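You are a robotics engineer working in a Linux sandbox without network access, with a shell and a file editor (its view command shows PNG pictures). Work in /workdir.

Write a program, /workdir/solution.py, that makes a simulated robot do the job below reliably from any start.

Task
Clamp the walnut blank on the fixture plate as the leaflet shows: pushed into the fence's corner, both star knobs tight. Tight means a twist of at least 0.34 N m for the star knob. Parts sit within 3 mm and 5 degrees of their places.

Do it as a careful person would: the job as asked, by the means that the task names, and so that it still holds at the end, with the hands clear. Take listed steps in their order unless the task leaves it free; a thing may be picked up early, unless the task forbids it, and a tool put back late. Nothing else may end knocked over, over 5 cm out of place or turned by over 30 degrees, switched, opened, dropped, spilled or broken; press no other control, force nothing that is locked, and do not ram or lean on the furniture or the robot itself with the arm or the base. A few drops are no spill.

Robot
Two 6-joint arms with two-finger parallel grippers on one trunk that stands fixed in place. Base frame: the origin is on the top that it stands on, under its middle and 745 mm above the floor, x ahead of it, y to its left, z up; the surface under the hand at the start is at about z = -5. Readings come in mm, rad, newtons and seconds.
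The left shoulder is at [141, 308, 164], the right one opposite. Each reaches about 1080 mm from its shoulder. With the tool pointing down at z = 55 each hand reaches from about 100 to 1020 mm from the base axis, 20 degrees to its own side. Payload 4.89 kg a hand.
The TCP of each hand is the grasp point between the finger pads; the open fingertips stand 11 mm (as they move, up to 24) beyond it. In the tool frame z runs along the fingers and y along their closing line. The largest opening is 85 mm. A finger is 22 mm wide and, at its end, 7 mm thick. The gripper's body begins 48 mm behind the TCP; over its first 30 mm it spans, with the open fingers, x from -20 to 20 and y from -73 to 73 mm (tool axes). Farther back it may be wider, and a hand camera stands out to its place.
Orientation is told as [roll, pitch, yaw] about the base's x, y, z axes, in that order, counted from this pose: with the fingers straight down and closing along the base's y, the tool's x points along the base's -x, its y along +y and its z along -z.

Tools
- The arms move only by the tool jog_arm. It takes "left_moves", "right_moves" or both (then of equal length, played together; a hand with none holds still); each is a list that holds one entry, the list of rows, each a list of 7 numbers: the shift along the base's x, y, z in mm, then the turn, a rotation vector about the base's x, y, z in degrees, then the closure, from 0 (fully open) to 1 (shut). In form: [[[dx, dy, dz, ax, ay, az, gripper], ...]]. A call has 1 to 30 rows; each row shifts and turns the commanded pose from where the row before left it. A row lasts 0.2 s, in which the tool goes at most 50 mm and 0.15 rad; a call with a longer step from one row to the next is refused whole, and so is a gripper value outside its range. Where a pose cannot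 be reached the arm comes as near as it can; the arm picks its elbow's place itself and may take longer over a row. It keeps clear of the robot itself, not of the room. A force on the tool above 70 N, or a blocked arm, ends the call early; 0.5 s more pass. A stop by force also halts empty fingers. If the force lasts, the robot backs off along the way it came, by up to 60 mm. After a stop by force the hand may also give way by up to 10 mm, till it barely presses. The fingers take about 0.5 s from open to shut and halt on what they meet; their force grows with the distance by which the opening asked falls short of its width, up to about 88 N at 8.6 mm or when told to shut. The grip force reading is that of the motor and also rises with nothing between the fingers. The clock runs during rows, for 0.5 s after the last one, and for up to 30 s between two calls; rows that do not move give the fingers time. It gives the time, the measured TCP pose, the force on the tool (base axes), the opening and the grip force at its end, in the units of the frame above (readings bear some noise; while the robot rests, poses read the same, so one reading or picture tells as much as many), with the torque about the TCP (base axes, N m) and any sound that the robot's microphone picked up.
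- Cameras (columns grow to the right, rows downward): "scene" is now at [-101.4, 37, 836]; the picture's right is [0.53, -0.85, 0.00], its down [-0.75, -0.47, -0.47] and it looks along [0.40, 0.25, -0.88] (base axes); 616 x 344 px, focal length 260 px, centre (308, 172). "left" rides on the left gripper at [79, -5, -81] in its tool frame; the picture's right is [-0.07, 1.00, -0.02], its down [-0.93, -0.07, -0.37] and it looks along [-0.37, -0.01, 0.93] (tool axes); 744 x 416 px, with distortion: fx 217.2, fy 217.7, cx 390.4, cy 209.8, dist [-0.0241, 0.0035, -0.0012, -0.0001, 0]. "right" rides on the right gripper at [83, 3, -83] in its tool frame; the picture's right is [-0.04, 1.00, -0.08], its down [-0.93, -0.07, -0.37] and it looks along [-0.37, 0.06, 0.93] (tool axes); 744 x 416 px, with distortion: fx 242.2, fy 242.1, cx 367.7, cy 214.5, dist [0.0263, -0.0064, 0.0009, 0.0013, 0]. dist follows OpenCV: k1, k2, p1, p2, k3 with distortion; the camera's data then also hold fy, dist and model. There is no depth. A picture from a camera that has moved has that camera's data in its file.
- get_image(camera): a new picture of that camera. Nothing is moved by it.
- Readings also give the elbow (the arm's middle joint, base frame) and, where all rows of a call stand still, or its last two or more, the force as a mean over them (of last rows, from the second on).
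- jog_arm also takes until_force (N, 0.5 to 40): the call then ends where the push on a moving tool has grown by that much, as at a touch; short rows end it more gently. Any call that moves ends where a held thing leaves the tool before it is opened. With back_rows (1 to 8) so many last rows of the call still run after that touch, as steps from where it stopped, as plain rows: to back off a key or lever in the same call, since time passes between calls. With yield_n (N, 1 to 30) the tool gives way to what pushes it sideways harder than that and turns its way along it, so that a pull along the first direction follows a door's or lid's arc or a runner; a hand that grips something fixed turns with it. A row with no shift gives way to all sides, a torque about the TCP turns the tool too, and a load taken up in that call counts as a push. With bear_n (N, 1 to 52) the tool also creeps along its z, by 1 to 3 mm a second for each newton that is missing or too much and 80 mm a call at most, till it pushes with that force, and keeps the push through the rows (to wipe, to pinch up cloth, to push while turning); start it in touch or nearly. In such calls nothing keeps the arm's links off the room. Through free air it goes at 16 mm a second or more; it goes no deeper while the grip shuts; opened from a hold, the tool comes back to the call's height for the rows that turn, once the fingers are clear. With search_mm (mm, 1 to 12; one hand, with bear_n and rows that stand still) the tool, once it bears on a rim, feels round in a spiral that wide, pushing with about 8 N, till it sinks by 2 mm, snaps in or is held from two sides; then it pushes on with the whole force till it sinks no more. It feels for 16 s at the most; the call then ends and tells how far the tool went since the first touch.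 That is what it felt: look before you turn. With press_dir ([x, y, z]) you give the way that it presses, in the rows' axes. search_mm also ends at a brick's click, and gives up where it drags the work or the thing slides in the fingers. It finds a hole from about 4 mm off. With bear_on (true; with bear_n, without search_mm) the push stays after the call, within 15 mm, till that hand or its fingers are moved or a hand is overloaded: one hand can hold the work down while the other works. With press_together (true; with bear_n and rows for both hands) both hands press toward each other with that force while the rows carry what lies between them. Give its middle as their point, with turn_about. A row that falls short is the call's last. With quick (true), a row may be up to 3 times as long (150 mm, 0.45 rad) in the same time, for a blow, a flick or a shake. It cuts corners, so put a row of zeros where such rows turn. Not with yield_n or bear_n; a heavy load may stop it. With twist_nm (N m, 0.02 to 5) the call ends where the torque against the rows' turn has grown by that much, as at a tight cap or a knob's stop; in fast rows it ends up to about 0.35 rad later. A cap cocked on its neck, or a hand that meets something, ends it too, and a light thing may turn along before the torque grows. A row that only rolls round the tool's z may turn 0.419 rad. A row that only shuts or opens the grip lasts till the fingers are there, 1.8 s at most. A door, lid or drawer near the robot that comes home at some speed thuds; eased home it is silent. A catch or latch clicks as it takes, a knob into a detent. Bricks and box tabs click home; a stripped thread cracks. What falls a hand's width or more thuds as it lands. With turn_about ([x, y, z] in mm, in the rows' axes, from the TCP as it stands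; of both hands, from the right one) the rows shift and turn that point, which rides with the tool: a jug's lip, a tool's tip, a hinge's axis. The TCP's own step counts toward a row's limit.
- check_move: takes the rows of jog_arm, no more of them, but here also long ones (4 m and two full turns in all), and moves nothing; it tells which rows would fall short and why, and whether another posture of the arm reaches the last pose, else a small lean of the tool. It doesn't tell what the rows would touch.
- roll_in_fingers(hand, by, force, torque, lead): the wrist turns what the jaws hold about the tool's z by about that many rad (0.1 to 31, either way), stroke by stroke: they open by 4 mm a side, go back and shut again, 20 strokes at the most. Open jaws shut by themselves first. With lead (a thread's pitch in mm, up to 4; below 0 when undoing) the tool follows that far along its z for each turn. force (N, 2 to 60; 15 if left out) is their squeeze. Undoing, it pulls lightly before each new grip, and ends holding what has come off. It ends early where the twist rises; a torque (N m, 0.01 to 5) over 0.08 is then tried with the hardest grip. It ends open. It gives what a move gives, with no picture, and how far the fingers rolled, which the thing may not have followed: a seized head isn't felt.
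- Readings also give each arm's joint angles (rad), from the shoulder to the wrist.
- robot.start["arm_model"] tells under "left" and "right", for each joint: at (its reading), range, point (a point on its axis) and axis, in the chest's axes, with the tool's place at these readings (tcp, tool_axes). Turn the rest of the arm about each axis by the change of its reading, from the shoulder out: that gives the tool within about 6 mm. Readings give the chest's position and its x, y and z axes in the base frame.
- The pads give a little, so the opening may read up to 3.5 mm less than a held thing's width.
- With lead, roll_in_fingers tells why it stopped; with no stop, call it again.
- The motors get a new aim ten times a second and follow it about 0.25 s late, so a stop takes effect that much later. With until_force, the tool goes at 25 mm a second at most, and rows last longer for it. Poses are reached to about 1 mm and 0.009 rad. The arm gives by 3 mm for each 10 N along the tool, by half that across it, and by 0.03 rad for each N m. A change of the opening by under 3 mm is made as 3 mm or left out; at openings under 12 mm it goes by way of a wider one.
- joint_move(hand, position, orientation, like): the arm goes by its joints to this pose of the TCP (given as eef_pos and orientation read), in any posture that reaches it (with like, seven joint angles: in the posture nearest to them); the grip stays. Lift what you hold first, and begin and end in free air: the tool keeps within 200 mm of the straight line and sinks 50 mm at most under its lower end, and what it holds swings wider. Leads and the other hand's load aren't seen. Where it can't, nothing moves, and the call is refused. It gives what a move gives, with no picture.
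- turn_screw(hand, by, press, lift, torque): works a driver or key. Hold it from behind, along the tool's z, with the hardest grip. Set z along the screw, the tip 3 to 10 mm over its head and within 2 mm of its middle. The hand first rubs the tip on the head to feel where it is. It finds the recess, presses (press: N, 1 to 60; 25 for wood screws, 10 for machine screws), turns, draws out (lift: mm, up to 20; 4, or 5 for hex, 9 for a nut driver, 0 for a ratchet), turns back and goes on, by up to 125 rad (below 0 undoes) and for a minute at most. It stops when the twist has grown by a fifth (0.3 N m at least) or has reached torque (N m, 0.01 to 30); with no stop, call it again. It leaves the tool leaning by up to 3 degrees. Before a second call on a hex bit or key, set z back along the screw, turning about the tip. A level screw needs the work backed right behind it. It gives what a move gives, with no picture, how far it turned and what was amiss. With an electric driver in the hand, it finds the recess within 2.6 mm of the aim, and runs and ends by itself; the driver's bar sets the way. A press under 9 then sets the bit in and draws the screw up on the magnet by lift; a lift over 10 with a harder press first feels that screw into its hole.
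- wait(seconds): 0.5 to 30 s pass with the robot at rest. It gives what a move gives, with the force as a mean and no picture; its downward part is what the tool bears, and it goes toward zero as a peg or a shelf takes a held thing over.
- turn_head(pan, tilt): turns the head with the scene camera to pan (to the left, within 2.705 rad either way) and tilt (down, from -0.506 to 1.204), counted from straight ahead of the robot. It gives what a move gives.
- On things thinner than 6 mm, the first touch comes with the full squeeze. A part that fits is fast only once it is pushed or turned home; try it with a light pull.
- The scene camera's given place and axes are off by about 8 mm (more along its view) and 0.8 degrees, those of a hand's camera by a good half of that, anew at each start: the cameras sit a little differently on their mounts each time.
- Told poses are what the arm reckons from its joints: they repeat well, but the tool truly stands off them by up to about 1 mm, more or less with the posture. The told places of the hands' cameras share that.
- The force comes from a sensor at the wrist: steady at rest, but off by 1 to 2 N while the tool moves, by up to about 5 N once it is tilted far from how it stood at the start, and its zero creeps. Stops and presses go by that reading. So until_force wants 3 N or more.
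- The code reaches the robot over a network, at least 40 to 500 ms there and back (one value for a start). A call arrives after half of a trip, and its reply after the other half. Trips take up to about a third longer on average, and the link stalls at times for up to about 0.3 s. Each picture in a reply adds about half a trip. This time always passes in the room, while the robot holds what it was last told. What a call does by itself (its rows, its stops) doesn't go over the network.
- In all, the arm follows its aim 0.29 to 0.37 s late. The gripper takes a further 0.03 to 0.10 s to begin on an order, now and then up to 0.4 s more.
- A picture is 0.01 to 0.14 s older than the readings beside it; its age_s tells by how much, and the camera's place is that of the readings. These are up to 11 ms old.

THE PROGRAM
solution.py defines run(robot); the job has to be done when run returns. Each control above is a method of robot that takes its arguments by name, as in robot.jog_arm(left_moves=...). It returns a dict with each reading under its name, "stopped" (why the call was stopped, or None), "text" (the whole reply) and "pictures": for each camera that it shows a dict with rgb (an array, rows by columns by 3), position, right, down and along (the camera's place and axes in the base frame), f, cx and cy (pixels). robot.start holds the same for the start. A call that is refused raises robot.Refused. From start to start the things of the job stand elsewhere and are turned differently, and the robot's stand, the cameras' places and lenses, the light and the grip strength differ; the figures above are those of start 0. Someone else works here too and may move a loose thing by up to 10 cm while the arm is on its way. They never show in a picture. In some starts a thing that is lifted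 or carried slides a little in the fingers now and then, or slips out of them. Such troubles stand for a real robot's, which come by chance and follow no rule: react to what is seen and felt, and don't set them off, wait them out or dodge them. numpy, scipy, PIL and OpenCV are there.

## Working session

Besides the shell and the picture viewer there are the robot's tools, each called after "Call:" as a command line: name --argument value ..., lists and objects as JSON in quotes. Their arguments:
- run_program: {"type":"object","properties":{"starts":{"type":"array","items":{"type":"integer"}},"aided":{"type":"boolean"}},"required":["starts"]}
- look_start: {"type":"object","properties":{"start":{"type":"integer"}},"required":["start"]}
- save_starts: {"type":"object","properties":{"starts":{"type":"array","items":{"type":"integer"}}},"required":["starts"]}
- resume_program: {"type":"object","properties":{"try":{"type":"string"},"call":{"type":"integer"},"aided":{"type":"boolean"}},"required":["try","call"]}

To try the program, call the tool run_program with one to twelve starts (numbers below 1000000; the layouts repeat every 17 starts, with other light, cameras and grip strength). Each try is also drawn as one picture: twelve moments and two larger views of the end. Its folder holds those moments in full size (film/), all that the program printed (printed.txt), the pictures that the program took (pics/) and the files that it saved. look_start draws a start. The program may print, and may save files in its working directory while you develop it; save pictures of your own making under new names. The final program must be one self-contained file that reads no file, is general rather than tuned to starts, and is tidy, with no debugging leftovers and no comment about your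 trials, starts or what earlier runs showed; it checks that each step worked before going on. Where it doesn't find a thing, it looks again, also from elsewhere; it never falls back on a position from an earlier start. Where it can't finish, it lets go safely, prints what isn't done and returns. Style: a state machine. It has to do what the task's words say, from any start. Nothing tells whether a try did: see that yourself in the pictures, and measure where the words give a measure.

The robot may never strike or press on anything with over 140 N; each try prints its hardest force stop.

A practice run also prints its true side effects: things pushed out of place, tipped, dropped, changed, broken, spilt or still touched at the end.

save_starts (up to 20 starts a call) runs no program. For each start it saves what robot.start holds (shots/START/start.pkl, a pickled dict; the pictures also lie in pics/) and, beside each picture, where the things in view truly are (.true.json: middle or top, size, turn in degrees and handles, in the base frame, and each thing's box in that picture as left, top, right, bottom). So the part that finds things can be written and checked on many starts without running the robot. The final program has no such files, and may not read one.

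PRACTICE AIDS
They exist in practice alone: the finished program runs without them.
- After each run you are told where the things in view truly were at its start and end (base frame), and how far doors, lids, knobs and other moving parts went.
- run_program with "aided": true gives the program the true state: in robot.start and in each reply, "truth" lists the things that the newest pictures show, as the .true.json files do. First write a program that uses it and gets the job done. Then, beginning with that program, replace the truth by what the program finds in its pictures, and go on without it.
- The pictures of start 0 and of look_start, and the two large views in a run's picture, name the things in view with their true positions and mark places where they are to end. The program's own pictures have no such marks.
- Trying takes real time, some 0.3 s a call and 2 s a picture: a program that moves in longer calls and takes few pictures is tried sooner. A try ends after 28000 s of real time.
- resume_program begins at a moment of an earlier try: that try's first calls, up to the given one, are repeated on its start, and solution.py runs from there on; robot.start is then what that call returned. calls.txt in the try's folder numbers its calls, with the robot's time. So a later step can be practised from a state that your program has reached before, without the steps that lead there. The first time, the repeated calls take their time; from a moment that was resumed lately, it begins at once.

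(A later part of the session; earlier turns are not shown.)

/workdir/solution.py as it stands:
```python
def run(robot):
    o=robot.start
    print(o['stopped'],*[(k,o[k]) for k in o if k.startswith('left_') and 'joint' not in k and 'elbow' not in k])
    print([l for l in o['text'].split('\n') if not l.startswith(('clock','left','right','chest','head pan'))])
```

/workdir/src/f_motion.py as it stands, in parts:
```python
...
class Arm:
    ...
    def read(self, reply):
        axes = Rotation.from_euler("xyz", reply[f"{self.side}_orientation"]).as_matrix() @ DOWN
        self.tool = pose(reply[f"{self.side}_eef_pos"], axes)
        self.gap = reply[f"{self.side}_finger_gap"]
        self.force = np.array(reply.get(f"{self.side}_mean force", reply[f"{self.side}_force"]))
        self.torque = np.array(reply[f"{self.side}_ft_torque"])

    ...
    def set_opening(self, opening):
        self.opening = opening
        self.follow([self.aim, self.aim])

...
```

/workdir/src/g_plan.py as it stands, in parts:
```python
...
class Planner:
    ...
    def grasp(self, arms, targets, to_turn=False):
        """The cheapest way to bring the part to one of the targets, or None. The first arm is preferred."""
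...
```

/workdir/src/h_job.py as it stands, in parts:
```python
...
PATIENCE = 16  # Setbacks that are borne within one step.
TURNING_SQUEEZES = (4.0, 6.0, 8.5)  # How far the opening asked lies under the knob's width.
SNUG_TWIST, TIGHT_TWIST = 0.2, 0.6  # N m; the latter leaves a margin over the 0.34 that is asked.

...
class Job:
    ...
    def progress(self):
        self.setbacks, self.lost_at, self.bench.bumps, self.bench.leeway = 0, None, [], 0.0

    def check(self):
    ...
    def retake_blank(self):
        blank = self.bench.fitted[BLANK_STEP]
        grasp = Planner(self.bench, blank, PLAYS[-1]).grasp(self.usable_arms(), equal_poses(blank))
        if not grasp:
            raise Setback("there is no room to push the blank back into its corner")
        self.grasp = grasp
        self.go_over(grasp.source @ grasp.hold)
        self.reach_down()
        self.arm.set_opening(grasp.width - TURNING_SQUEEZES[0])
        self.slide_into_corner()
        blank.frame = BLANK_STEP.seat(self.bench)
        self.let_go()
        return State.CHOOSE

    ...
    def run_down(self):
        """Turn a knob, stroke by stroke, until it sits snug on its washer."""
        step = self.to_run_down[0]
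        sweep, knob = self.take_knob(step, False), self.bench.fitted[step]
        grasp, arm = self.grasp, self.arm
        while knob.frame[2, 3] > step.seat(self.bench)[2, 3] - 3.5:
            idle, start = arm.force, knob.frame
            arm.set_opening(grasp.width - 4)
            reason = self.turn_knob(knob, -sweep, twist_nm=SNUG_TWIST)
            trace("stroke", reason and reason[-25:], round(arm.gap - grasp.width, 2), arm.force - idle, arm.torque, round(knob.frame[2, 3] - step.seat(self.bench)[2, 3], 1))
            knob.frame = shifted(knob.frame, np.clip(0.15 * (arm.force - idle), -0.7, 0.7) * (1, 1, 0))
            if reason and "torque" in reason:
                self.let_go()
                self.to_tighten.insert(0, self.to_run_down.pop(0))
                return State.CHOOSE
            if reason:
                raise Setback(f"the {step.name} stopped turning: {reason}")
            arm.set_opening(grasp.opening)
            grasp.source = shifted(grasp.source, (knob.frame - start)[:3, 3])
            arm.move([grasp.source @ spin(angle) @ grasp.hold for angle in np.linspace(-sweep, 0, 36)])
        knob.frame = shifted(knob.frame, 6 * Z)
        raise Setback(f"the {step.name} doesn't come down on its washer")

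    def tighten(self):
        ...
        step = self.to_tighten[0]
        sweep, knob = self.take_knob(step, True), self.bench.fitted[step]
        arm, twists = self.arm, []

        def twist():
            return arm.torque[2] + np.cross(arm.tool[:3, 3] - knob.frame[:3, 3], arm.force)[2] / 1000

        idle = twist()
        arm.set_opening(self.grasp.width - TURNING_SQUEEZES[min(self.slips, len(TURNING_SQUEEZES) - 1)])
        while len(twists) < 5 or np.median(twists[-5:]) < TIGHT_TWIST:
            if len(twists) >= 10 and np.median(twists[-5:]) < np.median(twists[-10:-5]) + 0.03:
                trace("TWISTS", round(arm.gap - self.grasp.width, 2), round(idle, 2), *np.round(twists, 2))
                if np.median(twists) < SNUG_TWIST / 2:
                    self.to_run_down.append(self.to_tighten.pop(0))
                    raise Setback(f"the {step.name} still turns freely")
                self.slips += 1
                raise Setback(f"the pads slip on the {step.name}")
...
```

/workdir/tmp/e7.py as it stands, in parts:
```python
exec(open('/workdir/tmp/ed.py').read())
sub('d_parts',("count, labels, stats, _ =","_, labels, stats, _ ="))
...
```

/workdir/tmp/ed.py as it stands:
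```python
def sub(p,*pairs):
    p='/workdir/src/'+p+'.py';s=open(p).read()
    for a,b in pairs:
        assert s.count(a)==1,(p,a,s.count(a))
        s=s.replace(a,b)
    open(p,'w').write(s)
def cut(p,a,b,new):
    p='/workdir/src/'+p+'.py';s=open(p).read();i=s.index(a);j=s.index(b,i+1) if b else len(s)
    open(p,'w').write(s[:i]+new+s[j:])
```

```bash
cd /workdir && cat > tmp/e8.py <<'E'
exec(open('/workdir/tmp/ed.py').read())
sub('h_job',("TURNING_SQUEEZES = (4.0, 6.0, 8.5)  # How far the opening asked lies under the knob's width.\n",
"LIGHT_SQUEEZE, HARD_SQUEEZE = 4.0, 7.0  # How far the opening asked lies under the width of what is gripped.\n"),
("grasp.width - TURNING_SQUEEZES[0])","grasp.width - LIGHT_SQUEEZE)"),
("arm.set_opening(grasp.width - 4)","arm.set_opening(grasp.width - LIGHT_SQUEEZE)"),
("TURNING_SQUEEZES[min(self.slips, len(TURNING_SQUEEZES) - 1)]","min(LIGHT_SQUEEZE + self.slips, HARD_SQUEEZE)"),
("        self.setbacks, self.lost_at, self.bench.bumps, self.bench.leeway = 0, None, [], 0.0\n",
"        self.setbacks = self.slips = 0\n        self.lost_at, self.bench.bumps, self.bench.leeway = None, [], 0.0\n"))
E
python3 tmp/e8.py; ./final; cat > tmp/pl.py <<'E'
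import sys,json,glob,os
fs=sorted(glob.glob('runs/%s/pics/*.json'%sys.argv[1]),key=lambda f:int(os.path.basename(f).split('_')[0]))
print(' '.join('%s%s'%(os.path.basename(f)[:5],tuple(round(x) for x in json.load(open(f))['position'])) for f in fs[int(sys.argv[2]):int(sys.argv[3])]).replace(', ',','))
E
python3 tmp/pl.py 027_start1712 34 95; echo; python3 tmp/pl.py 027_start1702 34 66
```

```text
2213 lines
174_l(425,382,195) 177_l(425,384,152) 185_l(425,383,193) 189_l(537,594,189) 193_l(537,594,108) 200_l(377,354,204) 204_l(377,354,147) 215_l(380,354,189) 219_l(510,497,237) 223_l(386,598,216) 228_l(377,388,199) 233_l(230,408,245) 237_l(431,306,246) 242_l(389,436,206) 247_l(356,518,324) 251_l(509,426,192) 255_l(318,448,190) 260_l(393,286,160) 264_l(382,354,189) 268_l(381,354,126) 275_l(378,354,203) 278_l(377,354,145) 289_l(381,354,189) 293_l(533,382,215) 297_l(295,485,170) 304_l(243,287,232) 309_l(361,466,200) 313_l(375,285,228) 318_l(491,415,190) 323_l(489,372,337) 327_l(468,266,253) 331_l(405,447,205) 337_l(293,320,263) 342_l(379,336,189) 345_l(378,336,126) 352_l(374,335,204) 355_l(373,336,145) 366_l(378,340,189) 370_l(410,138,194) 373_l(410,137,113) 382_l(254,472,210) 385_l(254,472,140) 392_l(254,473,194) 399_l(181,528,205) 402_l(182,528,124) 411_l(242,382,221) 414_l(243,382,151) 422_l(243,381,206) 426_l(289,178,194) 429_l(289,178,100) 439_l(428,489,196) 442_l(427,489,165) 449_l(427,490,194) 453_l(434,11,194) 456_l(433,10,100) 465_l(253,396,196) 468_l(252,397,164) 475_l(253,397,194) 479_l(520,373,194) 483_l(519,373,108) 492_l(285,505,196)

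183_l(391,391,191) 186_l(390,391,147) 194_l(390,392,189) 198_l(196,548,204) 202_l(197,548,125) 210_l(348,386,219) 214_l(348,386,161) 222_l(348,386,219) 225_l(347,386,162) 234_l(348,386,218) 237_l(348,386,162) 246_l(249,624,218) 257_l(222,751,303) 261_l(213,779,177) 265_l(356,595,240) 270_l(361,782,209) 274_l(248,658,183) 278_l(249,658,105) 285_l(346,361,199) 288_l(345,361,142) 299_l(350,365,185) 303_l(284,251,200) 307_l(284,252,123) 315_l(228,472,215) 318_l(228,473,147) 326_l(228,472,200) 330_l(399,370,209) 333_l(399,371,131) 341_l(227,405,225) 345_l(227,405,158) 352_l(227,405,210) 356_l(277,178,189)
```

```bash
cd /workdir && ./final && python3 tmp/lint.py; wc -l solution.py; diff solution.py tmp/final_v1.py
```

```text
2213 lines
[]
undefined set()
[]
2213 solution.py
1700c1700
< LIGHT_SQUEEZE, HARD_SQUEEZE = 4.0, 7.0  # How far the opening asked lies under the width of what is gripped.
---
> TURNING_SQUEEZES = (4.0, 6.0, 8.5)  # How far the opening asked lies under the knob's width.
2040,2041c2040
<         self.setbacks = self.slips = 0
<         self.lost_at, self.bench.bumps, self.bench.leeway = None, [], 0.0
---
>         self.setbacks, self.lost_at, self.bench.bumps, self.bench.leeway = 0, None, [], 0.0
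2069c2068
<         self.arm.set_opening(grasp.width - LIGHT_SQUEEZE)
---
>         self.arm.set_opening(grasp.width - TURNING_SQUEEZES[0])
2111c2110
<             arm.set_opening(grasp.width - LIGHT_SQUEEZE)
---
>             arm.set_opening(grasp.width - 4)
2136c2135
<         arm.set_opening(self.grasp.width - min(LIGHT_SQUEEZE + self.slips, HARD_SQUEEZE))
---
>         arm.set_opening(self.grasp.width - TURNING_SQUEEZES[min(self.slips, len(TURNING_SQUEEZES) - 1)])
```

```bash
cd /workdir && cat src/h_job.py
```

```text
# ---------------------------------------------------------------- the job

class State(Enum):
    FIND_PLATE = auto()
    CALIBRATE = auto()
    SURVEY = auto()
    CHOOSE = auto()
    LOOK_FOR = auto()
    PLAN = auto()
    DRAG = auto()
    APPROACH = auto()
    PICK = auto()
    SET_ASIDE = auto()
    CARRY = auto()
    INSERT = auto()
    PUSH_HOME = auto()
    START_THREAD = auto()
    RELEASE = auto()
    CHECK = auto()
    RECHECK = auto()
    RETAKE_BLANK = auto()
    RUN_DOWN = auto()
    TIGHTEN = auto()
    INSPECT = auto()
    RECOVER = auto()
    PARK = auto()
    DONE = auto()


PATIENCE = 16  # Setbacks that are borne within one step.
LIGHT_SQUEEZE, HARD_SQUEEZE = 4.0, 7.0  # How far the opening asked lies under the width of what is gripped.
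SNUG_TWIST, TIGHT_TWIST = 0.2, 0.6  # N m; the latter leaves a margin over the 0.34 that is asked.

# How a part may have moved in the fingers, each way with the doubt against it, its spread and a first guess.
SLIDES = [(0.0, [0.5, 0.4, 0, 0, 0, 0.005], [0, 0, 0, 0, 0, 0]),
          *((0.08, [4, 0.4, 0, 0, 0, 0.005], [x, 0, 0, 0, 0, 0]) for x in (-5, 0, 5)),
          *((0.08, [0.5, 0.4, 4, 0, 0, 0.005], [0, 0, z, 0, 0, 0]) for z in (0, 5)),
          *((0.17, [1.5, 0.4, 4, 0, 0.15, 0.005], [0, 0, z, 0, lean, 0]) for z in (0, 4) for lean in (0, -0.12, 0.12))]


class Job:
    """The state machine. Each state has a method of its name that returns the next state or raises a Setback."""

    def __init__(self, robot):
        self.robot, self.bench = robot, Bench()
        self.arms = left, right = Arm(robot, "left", self.bench), Arm(robot, "right", self.bench)
        left.partner, right.partner = right, left
        self.scout = Scout(self.bench, self.arms)
        self.to_fit, self.to_run_down, self.to_tighten = list(STEPS), [], []
        self.grasp = None
        self.held = None  # The pose of the held part in the tool's frame.
        self.aside = False  # Whether the held part goes to the table instead of its seat.
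        self.lost_at = None  # Where a part that has to be found again was last known.
        self.setbacks = self.misses = self.slips = 0

    @property
    def step(self):
        return self.to_fit[0]

    @property
    def arm(self):
        return self.grasp.arm

    @property
    def goal(self):
        """The tool's pose that puts the held part at its target."""
        return self.grasp.target @ inverse(self.held)

    def usable_arms(self):
        """The arms whose camera is calibrated, the one that worked last first."""
        return sorted(self.scout.ready_arms, key=lambda arm: self.grasp is not None and arm is not self.arm)

    def run(self):
        state = State.FIND_PLATE
        while state is not State.DONE and self.setbacks < PATIENCE + 8:
            try:
                trace("--", state.name, self.step.name if self.to_fit else "")
                state = getattr(self, state.name.lower())()
            except (Setback, self.robot.Refused) as setback:
                trace("SETBACK", setback)
                print(f"{state.name}: {setback}")
                self.setbacks += 4 if isinstance(setback, Impasse) else 1
                state = State.RECOVER
        for step in self.to_fit:
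            print(f"Not done: the {step.name} isn't fitted.")
        for step in self.to_run_down + self.to_tighten:
            print(f"Not done: the {step.name} isn't tight.")

    # ------------------------------------------------------------ getting to know the bench

    def find_havens(self):
        for arm in self.arms:
            arm.find_havens()

    def find_plate(self):
        body = np.vstack([arm.balls() for arm in self.arms])
        self.bench.keep_within(body)
        self.find_havens()
        scene = View(self.robot.start["pictures"]["scene"], Mount(), body=body)
        found = self.scout.find_plate([] if self.setbacks else [arm.lens for arm in self.arms] + [scene])
        if not found:
            raise Setback("the fixture plate isn't found")
        plate, scale = found
        self.bench.set_plate(pose(plate[:3, 3], turn(Z * heading(plate))), scale)
        self.find_havens()
        return State.CALIBRATE

    def calibrate(self):
        pools = [(arm, self.scout.plate_viewpoints(arm)) for arm in self.arms]
        for arm, tools in sorted(pools, key=lambda pool: -len(pool[1])):
            if tools:
                self.scout.calibrate(arm, tools)
        self.bench.views = [view for view in self.bench.views if view.mount.calibrated]
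        if not self.scout.ready_arms:
            raise Setback("no hand camera sees the plate well")
        return State.SURVEY

    def survey(self):
        self.scout.survey()
        self.find_havens()
        self.progress()
        return State.CHOOSE

    def choose(self):
        if self.lost_at is not None:
            return State.LOOK_FOR
        if self.to_run_down:
            return State.RUN_DOWN
        if self.to_fit:
            return State.PLAN
        return State.TIGHTEN if self.to_tighten else State.INSPECT

    def look_for(self):
        part = self.scout.look_for(self.step.kind, self.bench.plate[:3, 3] if self.lost_at is None else self.lost_at)
        self.lost_at = None
        if not part:
            raise Impasse(f"the {self.step.name} isn't found")
        self.bench.loose.append(part)
        return State.CHOOSE

    # ------------------------------------------------------------ taking a part

    def spare_poses(self, part, rest):
        """Poses in which the part rests so on a free spot of the table."""
        spot = self.bench.spare_spot(part, [arm.shoulder for arm in self.arms])
        return [] if spot is None else [part.shape.resting(turn(Z * k * 30 * DEG) @ rest, spot) for k in range(12)]

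    def destinations(self, part):
        """Lists of poses for a part, best first: at its seat, set aside and righted, set aside as it lies."""
        yield self.step.targets(self.bench)
        yield self.spare_poses(part, part.righted)
        yield self.spare_poses(part, part.frame[:3, :3])

    def plan(self):
        """Choose a part and a grasp. One that lies on the plate goes first; an awkward one is first set aside."""
        bench, step, arms = self.bench, self.step, self.usable_arms()
        parts = [part for part in bench.loose if part.kind == step.kind]
        parts = [part for part in parts if bench.height_at(part.middle) > bench.plate[2, 3] - 1] or parts
        if not parts:
            return State.LOOK_FOR
        for aside, *places in zip((False, True, True), *map(self.destinations, parts)):
            for leeway, play in itertools.product(LEEWAYS, PLAYS):
                bench.leeway = leeway
                grasps = [Planner(bench, part, play).grasp(arms, targets, step.kind == "knob" and not aside)
                          for part, targets in zip(parts, places)]
                if any(grasps):
                    self.grasp, self.aside = min(filter(None, grasps), key=attrgetter("cost")), aside
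                    trace("grasp", self.arm.side, round(self.grasp.cost, 1), round(math.acos(np.clip(-self.grasp.hold[2, 2], -1, 1)) / DEG), self.grasp.part.middle, aside, play + bench.leeway)
                    return State.APPROACH
        dragging = Planner(bench, parts[0]).dragging(arms)
        if not dragging:
            self.lose(parts[0])
            raise Impasse(f"there is no room to take the {step.name}")
        self.grasp = dragging
        return State.DRAG

    def drag(self):
        """Draw a part away from what hems it in, with the shut fingers on its top."""
        grasp, arm = self.grasp, self.arm
        _, low, tool = self.go_over(grasp.source @ grasp.hold)
        self.lose(grasp.part)
        arm.descend([low, shifted(tool, 4 * Z)])
        arm.feel(-8 * Z, force=4, step=0.7)
        arm.follow([shifted(arm.aim, (grasp.target - grasp.source)[:3, 3])], step=1.5, bear_n=8)
        raise Setback(f"the {self.step.name} had to be drawn clear")

    def go_over(self, tool, to_turn=False):
        """Travel to the deck above a pose of the grasp. Returns the poses that lead down from there."""
        grasp, arm = self.grasp, self.arm
        if self.held is None:
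            arm.opening = grasp.opening
        shaft, _ = arm.shaft(tool)
        turning = Planner(self.bench, grasp.part).sweep(arm, tool, grasp.target[:3, 3]) if to_turn else []
        arm.travel(shaft + turning, later=arm.shaft(grasp.target @ grasp.hold)[0])
        return shaft

    def lose(self, part):
        self.bench.loose.remove(part)
        self.lost_at = part.middle

    def sight(self):
        """Fit the part that is to be taken to a new view. Tells whether it lies about where the grasp expects it."""
        grasp, part = self.grasp, self.grasp.part
        spread = [3, 3, 0, 0, 0, 0 if part.kind in ROUND and part.upright else 0.1]
        frame, support = fit_pose([self.arm.look()], part.shape, grasp.source, spread, solids=self.bench.solids([part]))
        trace("sight", part.kind, round(support, 2), way_between(grasp.source, frame) * (1, 1, 1, 57, 57, 57))
        if support > 0.36:
            part.frame = grasp.source = frame
        return support > 0.36

    def approach(self):
        tool = self.go_over(self.grasp.source @ self.grasp.hold)[-1]
        if not self.sight():
            self.bench.bumps.append((self.arm.side, tool))
            self.lose(self.grasp.part)
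            raise Setback(f"the {self.step.name} isn't where it was")
        return State.PICK

    def reach_down(self):
        """Bring the open fingers down around the part. A later grasp keeps off this pose, should this one fail."""
        tool = self.grasp.source @ self.grasp.hold
        self.bench.bumps.append((self.arm.side, tool))
        self.arm.follow(self.arm.shaft(tool)[0], step=4, swing=0.05, until_force=6)
        if self.arm.tool[2, 3] > tool[2, 3] + 2.2:
            raise Setback("the fingers met something on their way down")

    def pick(self):
        grasp, arm = self.grasp, self.arm
        self.lose(grasp.part)
        self.reach_down()
        if not self.sight():
            raise Setback(f"the {self.step.name} isn't between the fingers")
        tool = grasp.source @ grasp.hold
        arm.trim(tool)
        arm.set_opening(grasp.width - GRIPS[grasp.part.kind][1])
        trace("closed", round(arm.gap - grasp.width, 2), way_between(tool, arm.tool) * (1, 1, 1, 57, 57, 57), arm.force)
        if not -4 < arm.gap - grasp.width < 1.5:
            raise Setback(f"the fingers don't hold the {self.step.name}")
        unshifted = way_between(np.eye(4), inverse(arm.tool) @ tool) * (1, 0, 1, 0, 1, 0)
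        self.held, self.misses = nudged(np.eye(4), unshifted) @ inverse(grasp.hold), 0
        self.bench.bumps.pop()
        arm.load = load_balls(grasp.part.shape, grasp.hold)
        arm.rise()
        return State.SET_ASIDE if self.aside else State.CARRY

    def check_grip(self):
        self.lost_at = carry(self.arm.tool @ self.held, self.grasp.part.shape.middle)
        if self.arm.gap < self.grasp.width - 4:
            self.held, self.arm.load = None, NO_LOAD
            raise Setback(f"the {self.step.name} slipped out")

    def let_go(self):
        self.arm.set_opening(self.grasp.opening)
        self.held, self.arm.load = None, NO_LOAD
        self.arm.rise()

    def set_aside(self):
        """Put the held part down on the table, to be found and taken anew."""
        self.go_over(self.goal)
        self.measure_held()
        self.arm.descend(self.arm.shaft(self.goal)[0][:2])
        self.arm.feel(-22 * Z, force=4, step=1.5)
        self.check_grip()
        self.let_go()
        raise Setback(f"the {self.step.name} had to be set aside")

    # ------------------------------------------------------------ fitting a part

    def measure_held(self):
        """Find in a new view how the part sits in the fingers, where it may have slid. Returns the view."""
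        view, bench, shape = self.arm.look(), self.bench, self.grasp.part.shape_on_plate
        self.check_grip()
        plain = view.without(PLATE_RINGS.scaled(bench.scale), bench.plate)
        pads = pose((0, 0, finger_tip(view.gap) - 6))
        corners = carry(inverse(pads) @ self.held, shape.corners)

        def attempt(doubt, spread, start):
            slide, support = fit([plain], shape, lambda trial, _: carry(view.tool @ nudged(pads, trial), corners),
                                 spread, (8, 5, 3, 2, 2) if doubt else (3, 2), start=np.array(start, float))
            return slide, support - doubt - 0.3 * abs(slide[4])

        step, _ = max((attempt(*slide) for slide in SLIDES), key=itemgetter(1))
        trace("slid", round(_, 2), step * (1, 1, 1, 57, 57, 57))
        self.held = nudged(pads, step) @ inverse(pads) @ self.held
        return view

    def plate_shift(self, view):
        """The motion from where the plate is known to be to where this view shows it."""
        bench = self.bench
        plate, support = fit_pose([view], PLATE_MARKS.scaled(bench.scale), bench.plate, [1, 1, 0.5, 0, 0, 0.005],
                                  (4, 2), bench.solids())
        trace("plate", round(support, 2), way_between(bench.plate, plate) * (1, 1, 1, 57, 57, 57))
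        return plate @ inverse(bench.plate) if support > 0.4 else np.eye(4)

    def carry(self):
        self.misses += 1
        self.go_over(self.goal, self.step.kind == "knob")
        self.measure_held()
        return State.INSERT

    def insert(self):
        """Lower the part to its target, feeling for the way in if it lands on a rim."""
        arm, step = self.arm, self.step
        entry = step.entry * self.bench.scale
        arm.descend([arm.shaft(self.goal)[0][0], shifted(self.goal, Z * (entry + 7))])
        goal = self.plate_shift(self.measure_held()) @ self.goal
        arm.move([shifted(goal, Z * (entry + 4))], swing=0.05)
        short = self.bench.shortfall(carry_balls(goal, hand_balls(round(arm.gap))), self.grasp.target[:3, 3])
        bottom, deep_enough = goal[2, 3] + (short or -2.5), goal[2, 3] + short + (3 if step.kind == "knob" else 2)
        trace("above", way_between(goal, arm.tool) * (1, 1, 1, 57, 57, 57))
        arm.feel(Z * (bottom - arm.aim[2, 3]))
        trace("lower", way_between(goal, arm.tool) * (1, 1, 1, 57, 57, 57), arm.force)
        if arm.tool[2, 3] > deep_enough and step is not BLANK_STEP:
            arm.follow([arm.aim] * 3, search_mm=min(2 + self.misses, 5), bear_n=8)
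            arm.feel(Z * min(bottom - arm.aim[2, 3], -1))
            trace("SEARCHED", way_between(goal, arm.tool) * (1, 1, 1, 57, 57, 57), arm.force)
        self.check_grip()
        if arm.tool[2, 3] > deep_enough:
            raise Setback(f"the {step.name} doesn't go home")
        return {"blank": State.PUSH_HOME, "knob": State.START_THREAD}.get(step.kind, State.RELEASE)

    def slide_into_corner(self):
        """Slide the held blank against both legs of the fence. Tells whether it met them."""
        along_x, along_y, _ = self.bench.plate[:3, :3].T
        touches = [self.arm.feel(shift, step=0.7) for shift in (7 * along_x, 9 * along_y, 4 * along_x)]
        trace("slide", touches, self.arm.force)
        return all(touches[1:])

    def push_home(self):
        if not (self.slide_into_corner() or self.slide_into_corner()):
            raise Setback("the blank doesn't meet the fence")
        return State.RELEASE

    def start_thread(self):
        """Turn the knob on until a light pull shows that its thread has caught."""
        arm, axis = self.arm, self.grasp.target[:3, 3]
        sweep = max(len(Planner(self.bench, self.grasp.part).sweep(arm, arm.tool, axis)), 1) * STROKE_UNIT
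        axis = (arm.tool @ self.held)[:3, 3]
        arm.follow([shifted(arm.aim, -1.5 * Z)])
        arm.screw(axis, -sweep, twist_nm=SNUG_TWIST)
        self.check_grip()
        start = arm.tool
        caught = arm.feel(5 * Z, force=4, step=0.7)
        trace("pull", caught, round(sweep / DEG), arm.tool[2, 3] - self.goal[2, 3], arm.force)
        if not caught:
            if sweep > 3 * STROKE_UNIT:
                raise Setback(f"the thread of the {self.step.name} doesn't catch")
            arm.follow([start], step=2)
        return State.RELEASE

    def release(self):
        self.grasp.part.frame = self.arm.tool @ self.held
        self.let_go()
        return State.CHECK

    def measure_seated(self, step, part, views):
        """Where these views show a part that should be at its seat: its pose, its distance from the seat, support."""
        bench = self.bench
        seat, shift = step.seat(bench), self.plate_shift(views[0]) if len(views) == 1 else np.eye(4)
        starts = [seat]
        if step.kind == "knob":
            starts = [pose((*seat[:2, 3], part.frame[2, 3]), turn(Z * yaw * DEG)) for yaw in range(0, 72, 12)]
        spread = [2, 2, 0, 0, 0, 0 if step.kind in ROUND else 0.08]
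        frame, support = max((fit_pose(views, part.shape_on_plate, shift @ start, spread, solids=bench.solids([part]))
                              for start in starts), key=itemgetter(1))
        frame = inverse(shift) @ frame
        trace("check", round(support, 2), (frame - seat)[:2, 3] @ bench.plate[:2, :2], step.name)
        return frame, length((frame - seat)[:2, 3]), support

    def accept(self, views, least):
        """Count the step as done, if these views show its part at its seat."""
        step, part = self.step, self.grasp.part
        frame, distance, support = self.measure_seated(step, part, views)
        if support < least or distance > 2.5:
            return False
        part.frame = frame if step.kind == "knob" else step.seat(self.bench)
        self.bench.fitted[self.to_fit.pop(0)] = part
        if step.kind == "knob":
            self.to_run_down.append(step)
        self.progress()
        return True

    def progress(self):
        self.setbacks = self.slips = 0
        self.lost_at, self.bench.bumps, self.bench.leeway = None, [], 0.0

    def check(self):
        """See that the part sits in its place, and that the blank has stayed in its corner."""
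        views, blank = [self.arm.look()], self.bench.fitted.get(BLANK_STEP)
        if not self.accept(views, 0.38):
            return State.RECHECK
        if blank and not self.to_tighten:
            frame, distance, support = self.measure_seated(BLANK_STEP, blank, views)
            if support > 0.45 and distance > 2:
                blank.frame = frame
                return State.RETAKE_BLANK
        return State.CHOOSE

    def recheck(self):
        views = self.scout.close_views(self.lost_at)
        if not (views and self.accept(views, 0.5)):
            raise Setback(f"the {self.step.name} isn't seen in its place")
        return State.CHOOSE

    def retake_blank(self):
        blank = self.bench.fitted[BLANK_STEP]
        grasp = Planner(self.bench, blank, PLAYS[-1]).grasp(self.usable_arms(), equal_poses(blank))
        if not grasp:
            raise Setback("there is no room to push the blank back into its corner")
        self.grasp = grasp
        self.go_over(grasp.source @ grasp.hold)
        self.reach_down()
        self.arm.set_opening(grasp.width - LIGHT_SQUEEZE)
        self.slide_into_corner()
        blank.frame = BLANK_STEP.seat(self.bench)
        self.let_go()
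        return State.CHOOSE

    # ------------------------------------------------------------ the knobs

    def take_knob(self, step, firmly):
        """Bring the open fingers around a knob on its stud. Returns how far the hand can turn it in one stroke."""
        knob = self.bench.fitted[step]
        planner = Planner(self.bench, knob)
        for _ in range(3):
            grasp = planner.turning(self.usable_arms(), firmly)
            if not grasp:
                raise Setback(f"there is no room to turn the {step.name}")
            self.grasp = grasp
            tool = self.go_over(grasp.source @ grasp.hold, True)[-1]
            frame, _, support = self.measure_seated(step, knob, [self.arm.look()])
            angle = wrap(heading(frame) - heading(knob.frame), 72 * DEG) if support > 0.4 else 0.0
            knob.frame, grasp.source = knob.frame @ spin(angle), grasp.source @ spin(angle)
            trace("turning", self.arm.side, round(angle / DEG), round(math.acos(min(1, -grasp.hold[2, 2])) / DEG))
            if abs(angle) < 6 * DEG:
                break
        self.reach_down()
        self.bench.bumps.pop()
        return len(planner.sweep(self.arm, tool, knob.frame[:3, 3])) * STROKE_UNIT

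    def turn_knob(self, knob, angle, **options):
        """Turn the gripped knob. Tells why the turn ended early, if it did."""
        before, axis = self.arm.tool, knob.frame[:3, 3]
        reason = self.arm.screw(axis, angle, **options)
        turned = wrap(heading(self.arm.tool @ inverse(before)) - angle / 2) + angle / 2
        knob.frame = along_thread(knob.frame, axis, turned)
        return reason

    def run_down(self):
        """Turn a knob, stroke by stroke, until it sits snug on its washer."""
        step = self.to_run_down[0]
        sweep, knob = self.take_knob(step, False), self.bench.fitted[step]
        grasp, arm = self.grasp, self.arm
        while knob.frame[2, 3] > step.seat(self.bench)[2, 3] - 3.5:
            idle, start = arm.force, knob.frame
            arm.set_opening(grasp.width - LIGHT_SQUEEZE)
            reason = self.turn_knob(knob, -sweep, twist_nm=SNUG_TWIST)
            trace("stroke", reason and reason[-25:], round(arm.gap - grasp.width, 2), arm.force - idle, arm.torque, round(knob.frame[2, 3] - step.seat(self.bench)[2, 3], 1))
            knob.frame = shifted(knob.frame, np.clip(0.15 * (arm.force - idle), -0.7, 0.7) * (1, 1, 0))
            if reason and "torque" in reason:
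                self.let_go()
                self.to_tighten.insert(0, self.to_run_down.pop(0))
                return State.CHOOSE
            if reason:
                raise Setback(f"the {step.name} stopped turning: {reason}")
            arm.set_opening(grasp.opening)
            grasp.source = shifted(grasp.source, (knob.frame - start)[:3, 3])
            arm.move([grasp.source @ spin(angle) @ grasp.hold for angle in np.linspace(-sweep, 0, 36)])
        knob.frame = shifted(knob.frame, 6 * Z)
        raise Setback(f"the {step.name} doesn't come down on its washer")

    def tighten(self):
        """Turn a snug knob on in small steps until the wrist feels the twist. Pads that slip are squeezed harder."""
        step = self.to_tighten[0]
        sweep, knob = self.take_knob(step, True), self.bench.fitted[step]
        arm, twists = self.arm, []

        def twist():
            return arm.torque[2] + np.cross(arm.tool[:3, 3] - knob.frame[:3, 3], arm.force)[2] / 1000

        idle = twist()
        arm.set_opening(self.grasp.width - min(LIGHT_SQUEEZE + self.slips, HARD_SQUEEZE))
        while len(twists) < 5 or np.median(twists[-5:]) < TIGHT_TWIST:
            if len(twists) >= 10 and np.median(twists[-5:]) < np.median(twists[-10:-5]) + 0.03:
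                trace("TWISTS", round(arm.gap - self.grasp.width, 2), round(idle, 2), *np.round(twists, 2))
                if np.median(twists) < SNUG_TWIST / 2:
                    self.to_run_down.append(self.to_tighten.pop(0))
                    raise Setback(f"the {step.name} still turns freely")
                self.slips += 1
                raise Setback(f"the pads slip on the {step.name}")
            if len(twists) * 3 * DEG >= sweep or self.turn_knob(knob, -3 * DEG):
                raise Setback(f"the {step.name} needs a new grip")
            twists.append(twist() - idle)
            if twists[-1] > np.median(twists[-5:]) + 0.7 and self.setbacks < 3:
                raise Setback(f"the {step.name} stops too suddenly to be sure that it is tight")
        trace("TWISTS", round(arm.gap - self.grasp.width, 2), round(idle, 2), *np.round(twists, 2))
        print(f"The {step.name} is tight at {np.median(twists[-5:]):.2f} N m.")
        self.to_tighten.pop(0)
        self.progress()
        self.let_go()
        return State.CHOOSE

    # ------------------------------------------------------------ ending, and getting over a setback

    def inspect(self):
        """Look over the finished work and tell of any part that is seen off its seat."""
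        views = self.scout.close_views(self.bench.plate[:3, 3] + 20 * Z, 2, (160, 240))
        for step, part in self.bench.fitted.items() if views else ():
            _, distance, support = self.measure_seated(step, part, views)
            if support > 0.5 and distance > 3 and step.kind != "washer":
                print(f"Not done: the {step.name} sits {distance:.0f} mm off its place.")
        return State.PARK

    def recover_load(self):
        """Try again with the held part; after several misses, stand it on the table or put it back where it lay."""
        grasp, arm = self.grasp, self.arm
        self.check_grip()
        if self.setbacks > PATIENCE + 2:
            arm.feel(Z * (self.bench.table - arm.aim[2, 3]), force=4)
            self.let_go()
            return State.PARK
        arm.rise()
        if self.aside:
            self.bench.bumps.append((arm.side, self.goal))
            grasp.target = grasp.source
        elif self.misses >= 3 or self.setbacks >= PATIENCE:
            standing = self.spare_poses(grasp.part, np.eye(3))
            _, target = Planner(self.bench, grasp.part).setting_down(arm, grasp.hold, standing, False)
            grasp.target, self.aside = grasp.source if target is None else target, True
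        return State.SET_ASIDE if self.aside else State.CARRY

    def recover(self):
        """Bring the hand back up to the deck, and decide how to go on."""
        if self.held is not None:
            return self.recover_load()
        if self.grasp:
            self.let_go()
        if self.setbacks >= PATIENCE:
            return State.PARK
        if not self.scout.ready_arms:
            return State.FIND_PLATE
        if self.misses and self.lost_at is not None:
            self.misses, part = 0, self.grasp.part
            part.frame = self.grasp.target
            if not self.aside and length((part.middle - self.lost_at)[:2]) < 15:
                return State.RECHECK
        return State.CHOOSE

    def park(self):
        for arm in self.arms:
            arm.rise()
        if self.bench.plate is not None:
            work = np.array([[*self.bench.plate[:3, 3], 170]])
            for arm in self.arms:
                if room_between(arm.balls()[HAND], work) < 0:
                    arm.make_way(work, work)
        return State.DONE


def run(robot):
    Job(robot).run()
```

```bash
cd /workdir && cat runs/027_start1712/printed.txt; echo ------; cat runs/027_start1702/printed.txt; python3 tmp/pl.py runs/027_start1712 200 370
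```

```text
RECHECK: the blank isn't seen in its place
RECHECK: the blank isn't seen in its place
RECHECK: the blank isn't seen in its place
RECHECK: the blank isn't seen in its place
TIGHTEN: the pads slip on the right star knob
The right star knob is tight at 0.64 N m.
The left star knob is tight at 0.61 N m.
------
INSERT: the blank doesn't go home
INSERT: the blank doesn't go home
INSERT: the blank doesn't go home
SET_ASIDE: the blank had to be set aside
TIGHTEN: the pads slip on the right star knob
TIGHTEN: the pads slip on the right star knob
The right star knob is tight at 0.85 N m.
TIGHTEN: the pads slip on the left star knob
The left star knob is tight at 0.71 N m.
```

```bash
cd /workdir && cat tmp/pl.py; cat tmp/grid.py; ls runs/027_start1712/pics | grep png | tr '\n' ' '
```

```text
import sys,json,glob,os
fs=sorted(glob.glob('runs/%s/pics/*.json'%sys.argv[1]),key=lambda f:int(os.path.basename(f).split('_')[0]))
print(' '.join('%s%s'%(os.path.basename(f)[:5],tuple(round(x) for x in json.load(open(f))['position'])) for f in fs[int(sys.argv[2]):int(sys.argv[3])]).replace(', ',','))
import cv2,numpy as np,sys
# usage: grid.py out cols scale rot files...
out,cols,sc,rot=sys.argv[1],int(sys.argv[2]),float(sys.argv[3]),int(sys.argv[4])
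ims=[]
for f in sys.argv[5:]:
    i=cv2.imread(f)
    if rot: i=i[::-1,::-1].copy()
    i=cv2.resize(i,(int(744*sc),int(416*sc)),interpolation=cv2.INTER_CUBIC if sc>1 else cv2.INTER_AREA)
    cv2.putText(i,f.split('/')[-1][:-4],(4,14),0,.5,(0,0,255),1)
    ims.append(i)
while len(ims)%cols: ims.append(ims[0]*0)
cv2.imwrite(out,np.vstack([np.hstack(ims[i:i+cols]) for i in range(0,len(ims),cols)]))
000_left.png 000_right.png 000_scene.png 005_left.png 011_left.png 016_left.png 023_left.png 028_left.png 032_left.png 037_left.png 046_right.png 051_right.png 055_right.png 060_right.png 065_right.png 070_right.png 075_right.png 079_right.png 088_left.png 093_left.png 097_right.png 102_left.png 107_left.png 111_left.png 120_left.png 123_left.png 131_left.png 135_left.png 139_left.png 146_left.png 150_left.png 157_left.png 162_left.png 165_left.png 174_left.png 177_left.png 185_left.png 189_left.png 193_left.png 200_left.png 204_left.png 215_left.png 219_left.png 223_left.png 228_left.png 233_left.png 237_left.png 242_left.png 247_left.png 251_left.png 255_left.png 260_left.png 264_left.png 268_left.png 275_left.png 278_left.png 289_left.png 293_left.png 297_left.png 304_left.png 309_left.png 313_left.png 318_left.png 323_left.png 327_left.png 331_left.png 337_left.png 342_left.png 345_left.png 352_left.png 355_left.png 366_left.png 370_left.png 373_left.png 382_left.png 385_left.png 392_left.png 399_left.png 402_left.png 411_left.png 414_left.png 422_left.png 426_left.png 429_left.png 439_left.png 442_left.png 449_left.png 453_left.png 456_left.png 465_left.png 468_left.png 475_left.png 479_left.png 483_left.png 492_left.png 495_left.png 502_left.png 506_left.png 509_left.png 518_left.png 521_left.png 528_left.png 532_left.png 535_left.png 544_left.png 547_left.png 558_left.png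 563_left.png 632_left.png 635_left.png 642_left.png 645_left.png 656_left.png 661_left.png 728_left.png 750_left.png 769_left.png 796_left.png 800_left.png 
```

```bash
cd /workdir && P=runs/027_start1712/pics; python3 tmp/grid.py tmp/a.png 3 0.8 0 $P/204_left.png $P/215_left.png $P/219_left.png $P/223_left.png $P/228_left.png $P/289_left.png $P/293_left.png $P/297_left.png $P/366_left.png
```

```text
(no output)
```

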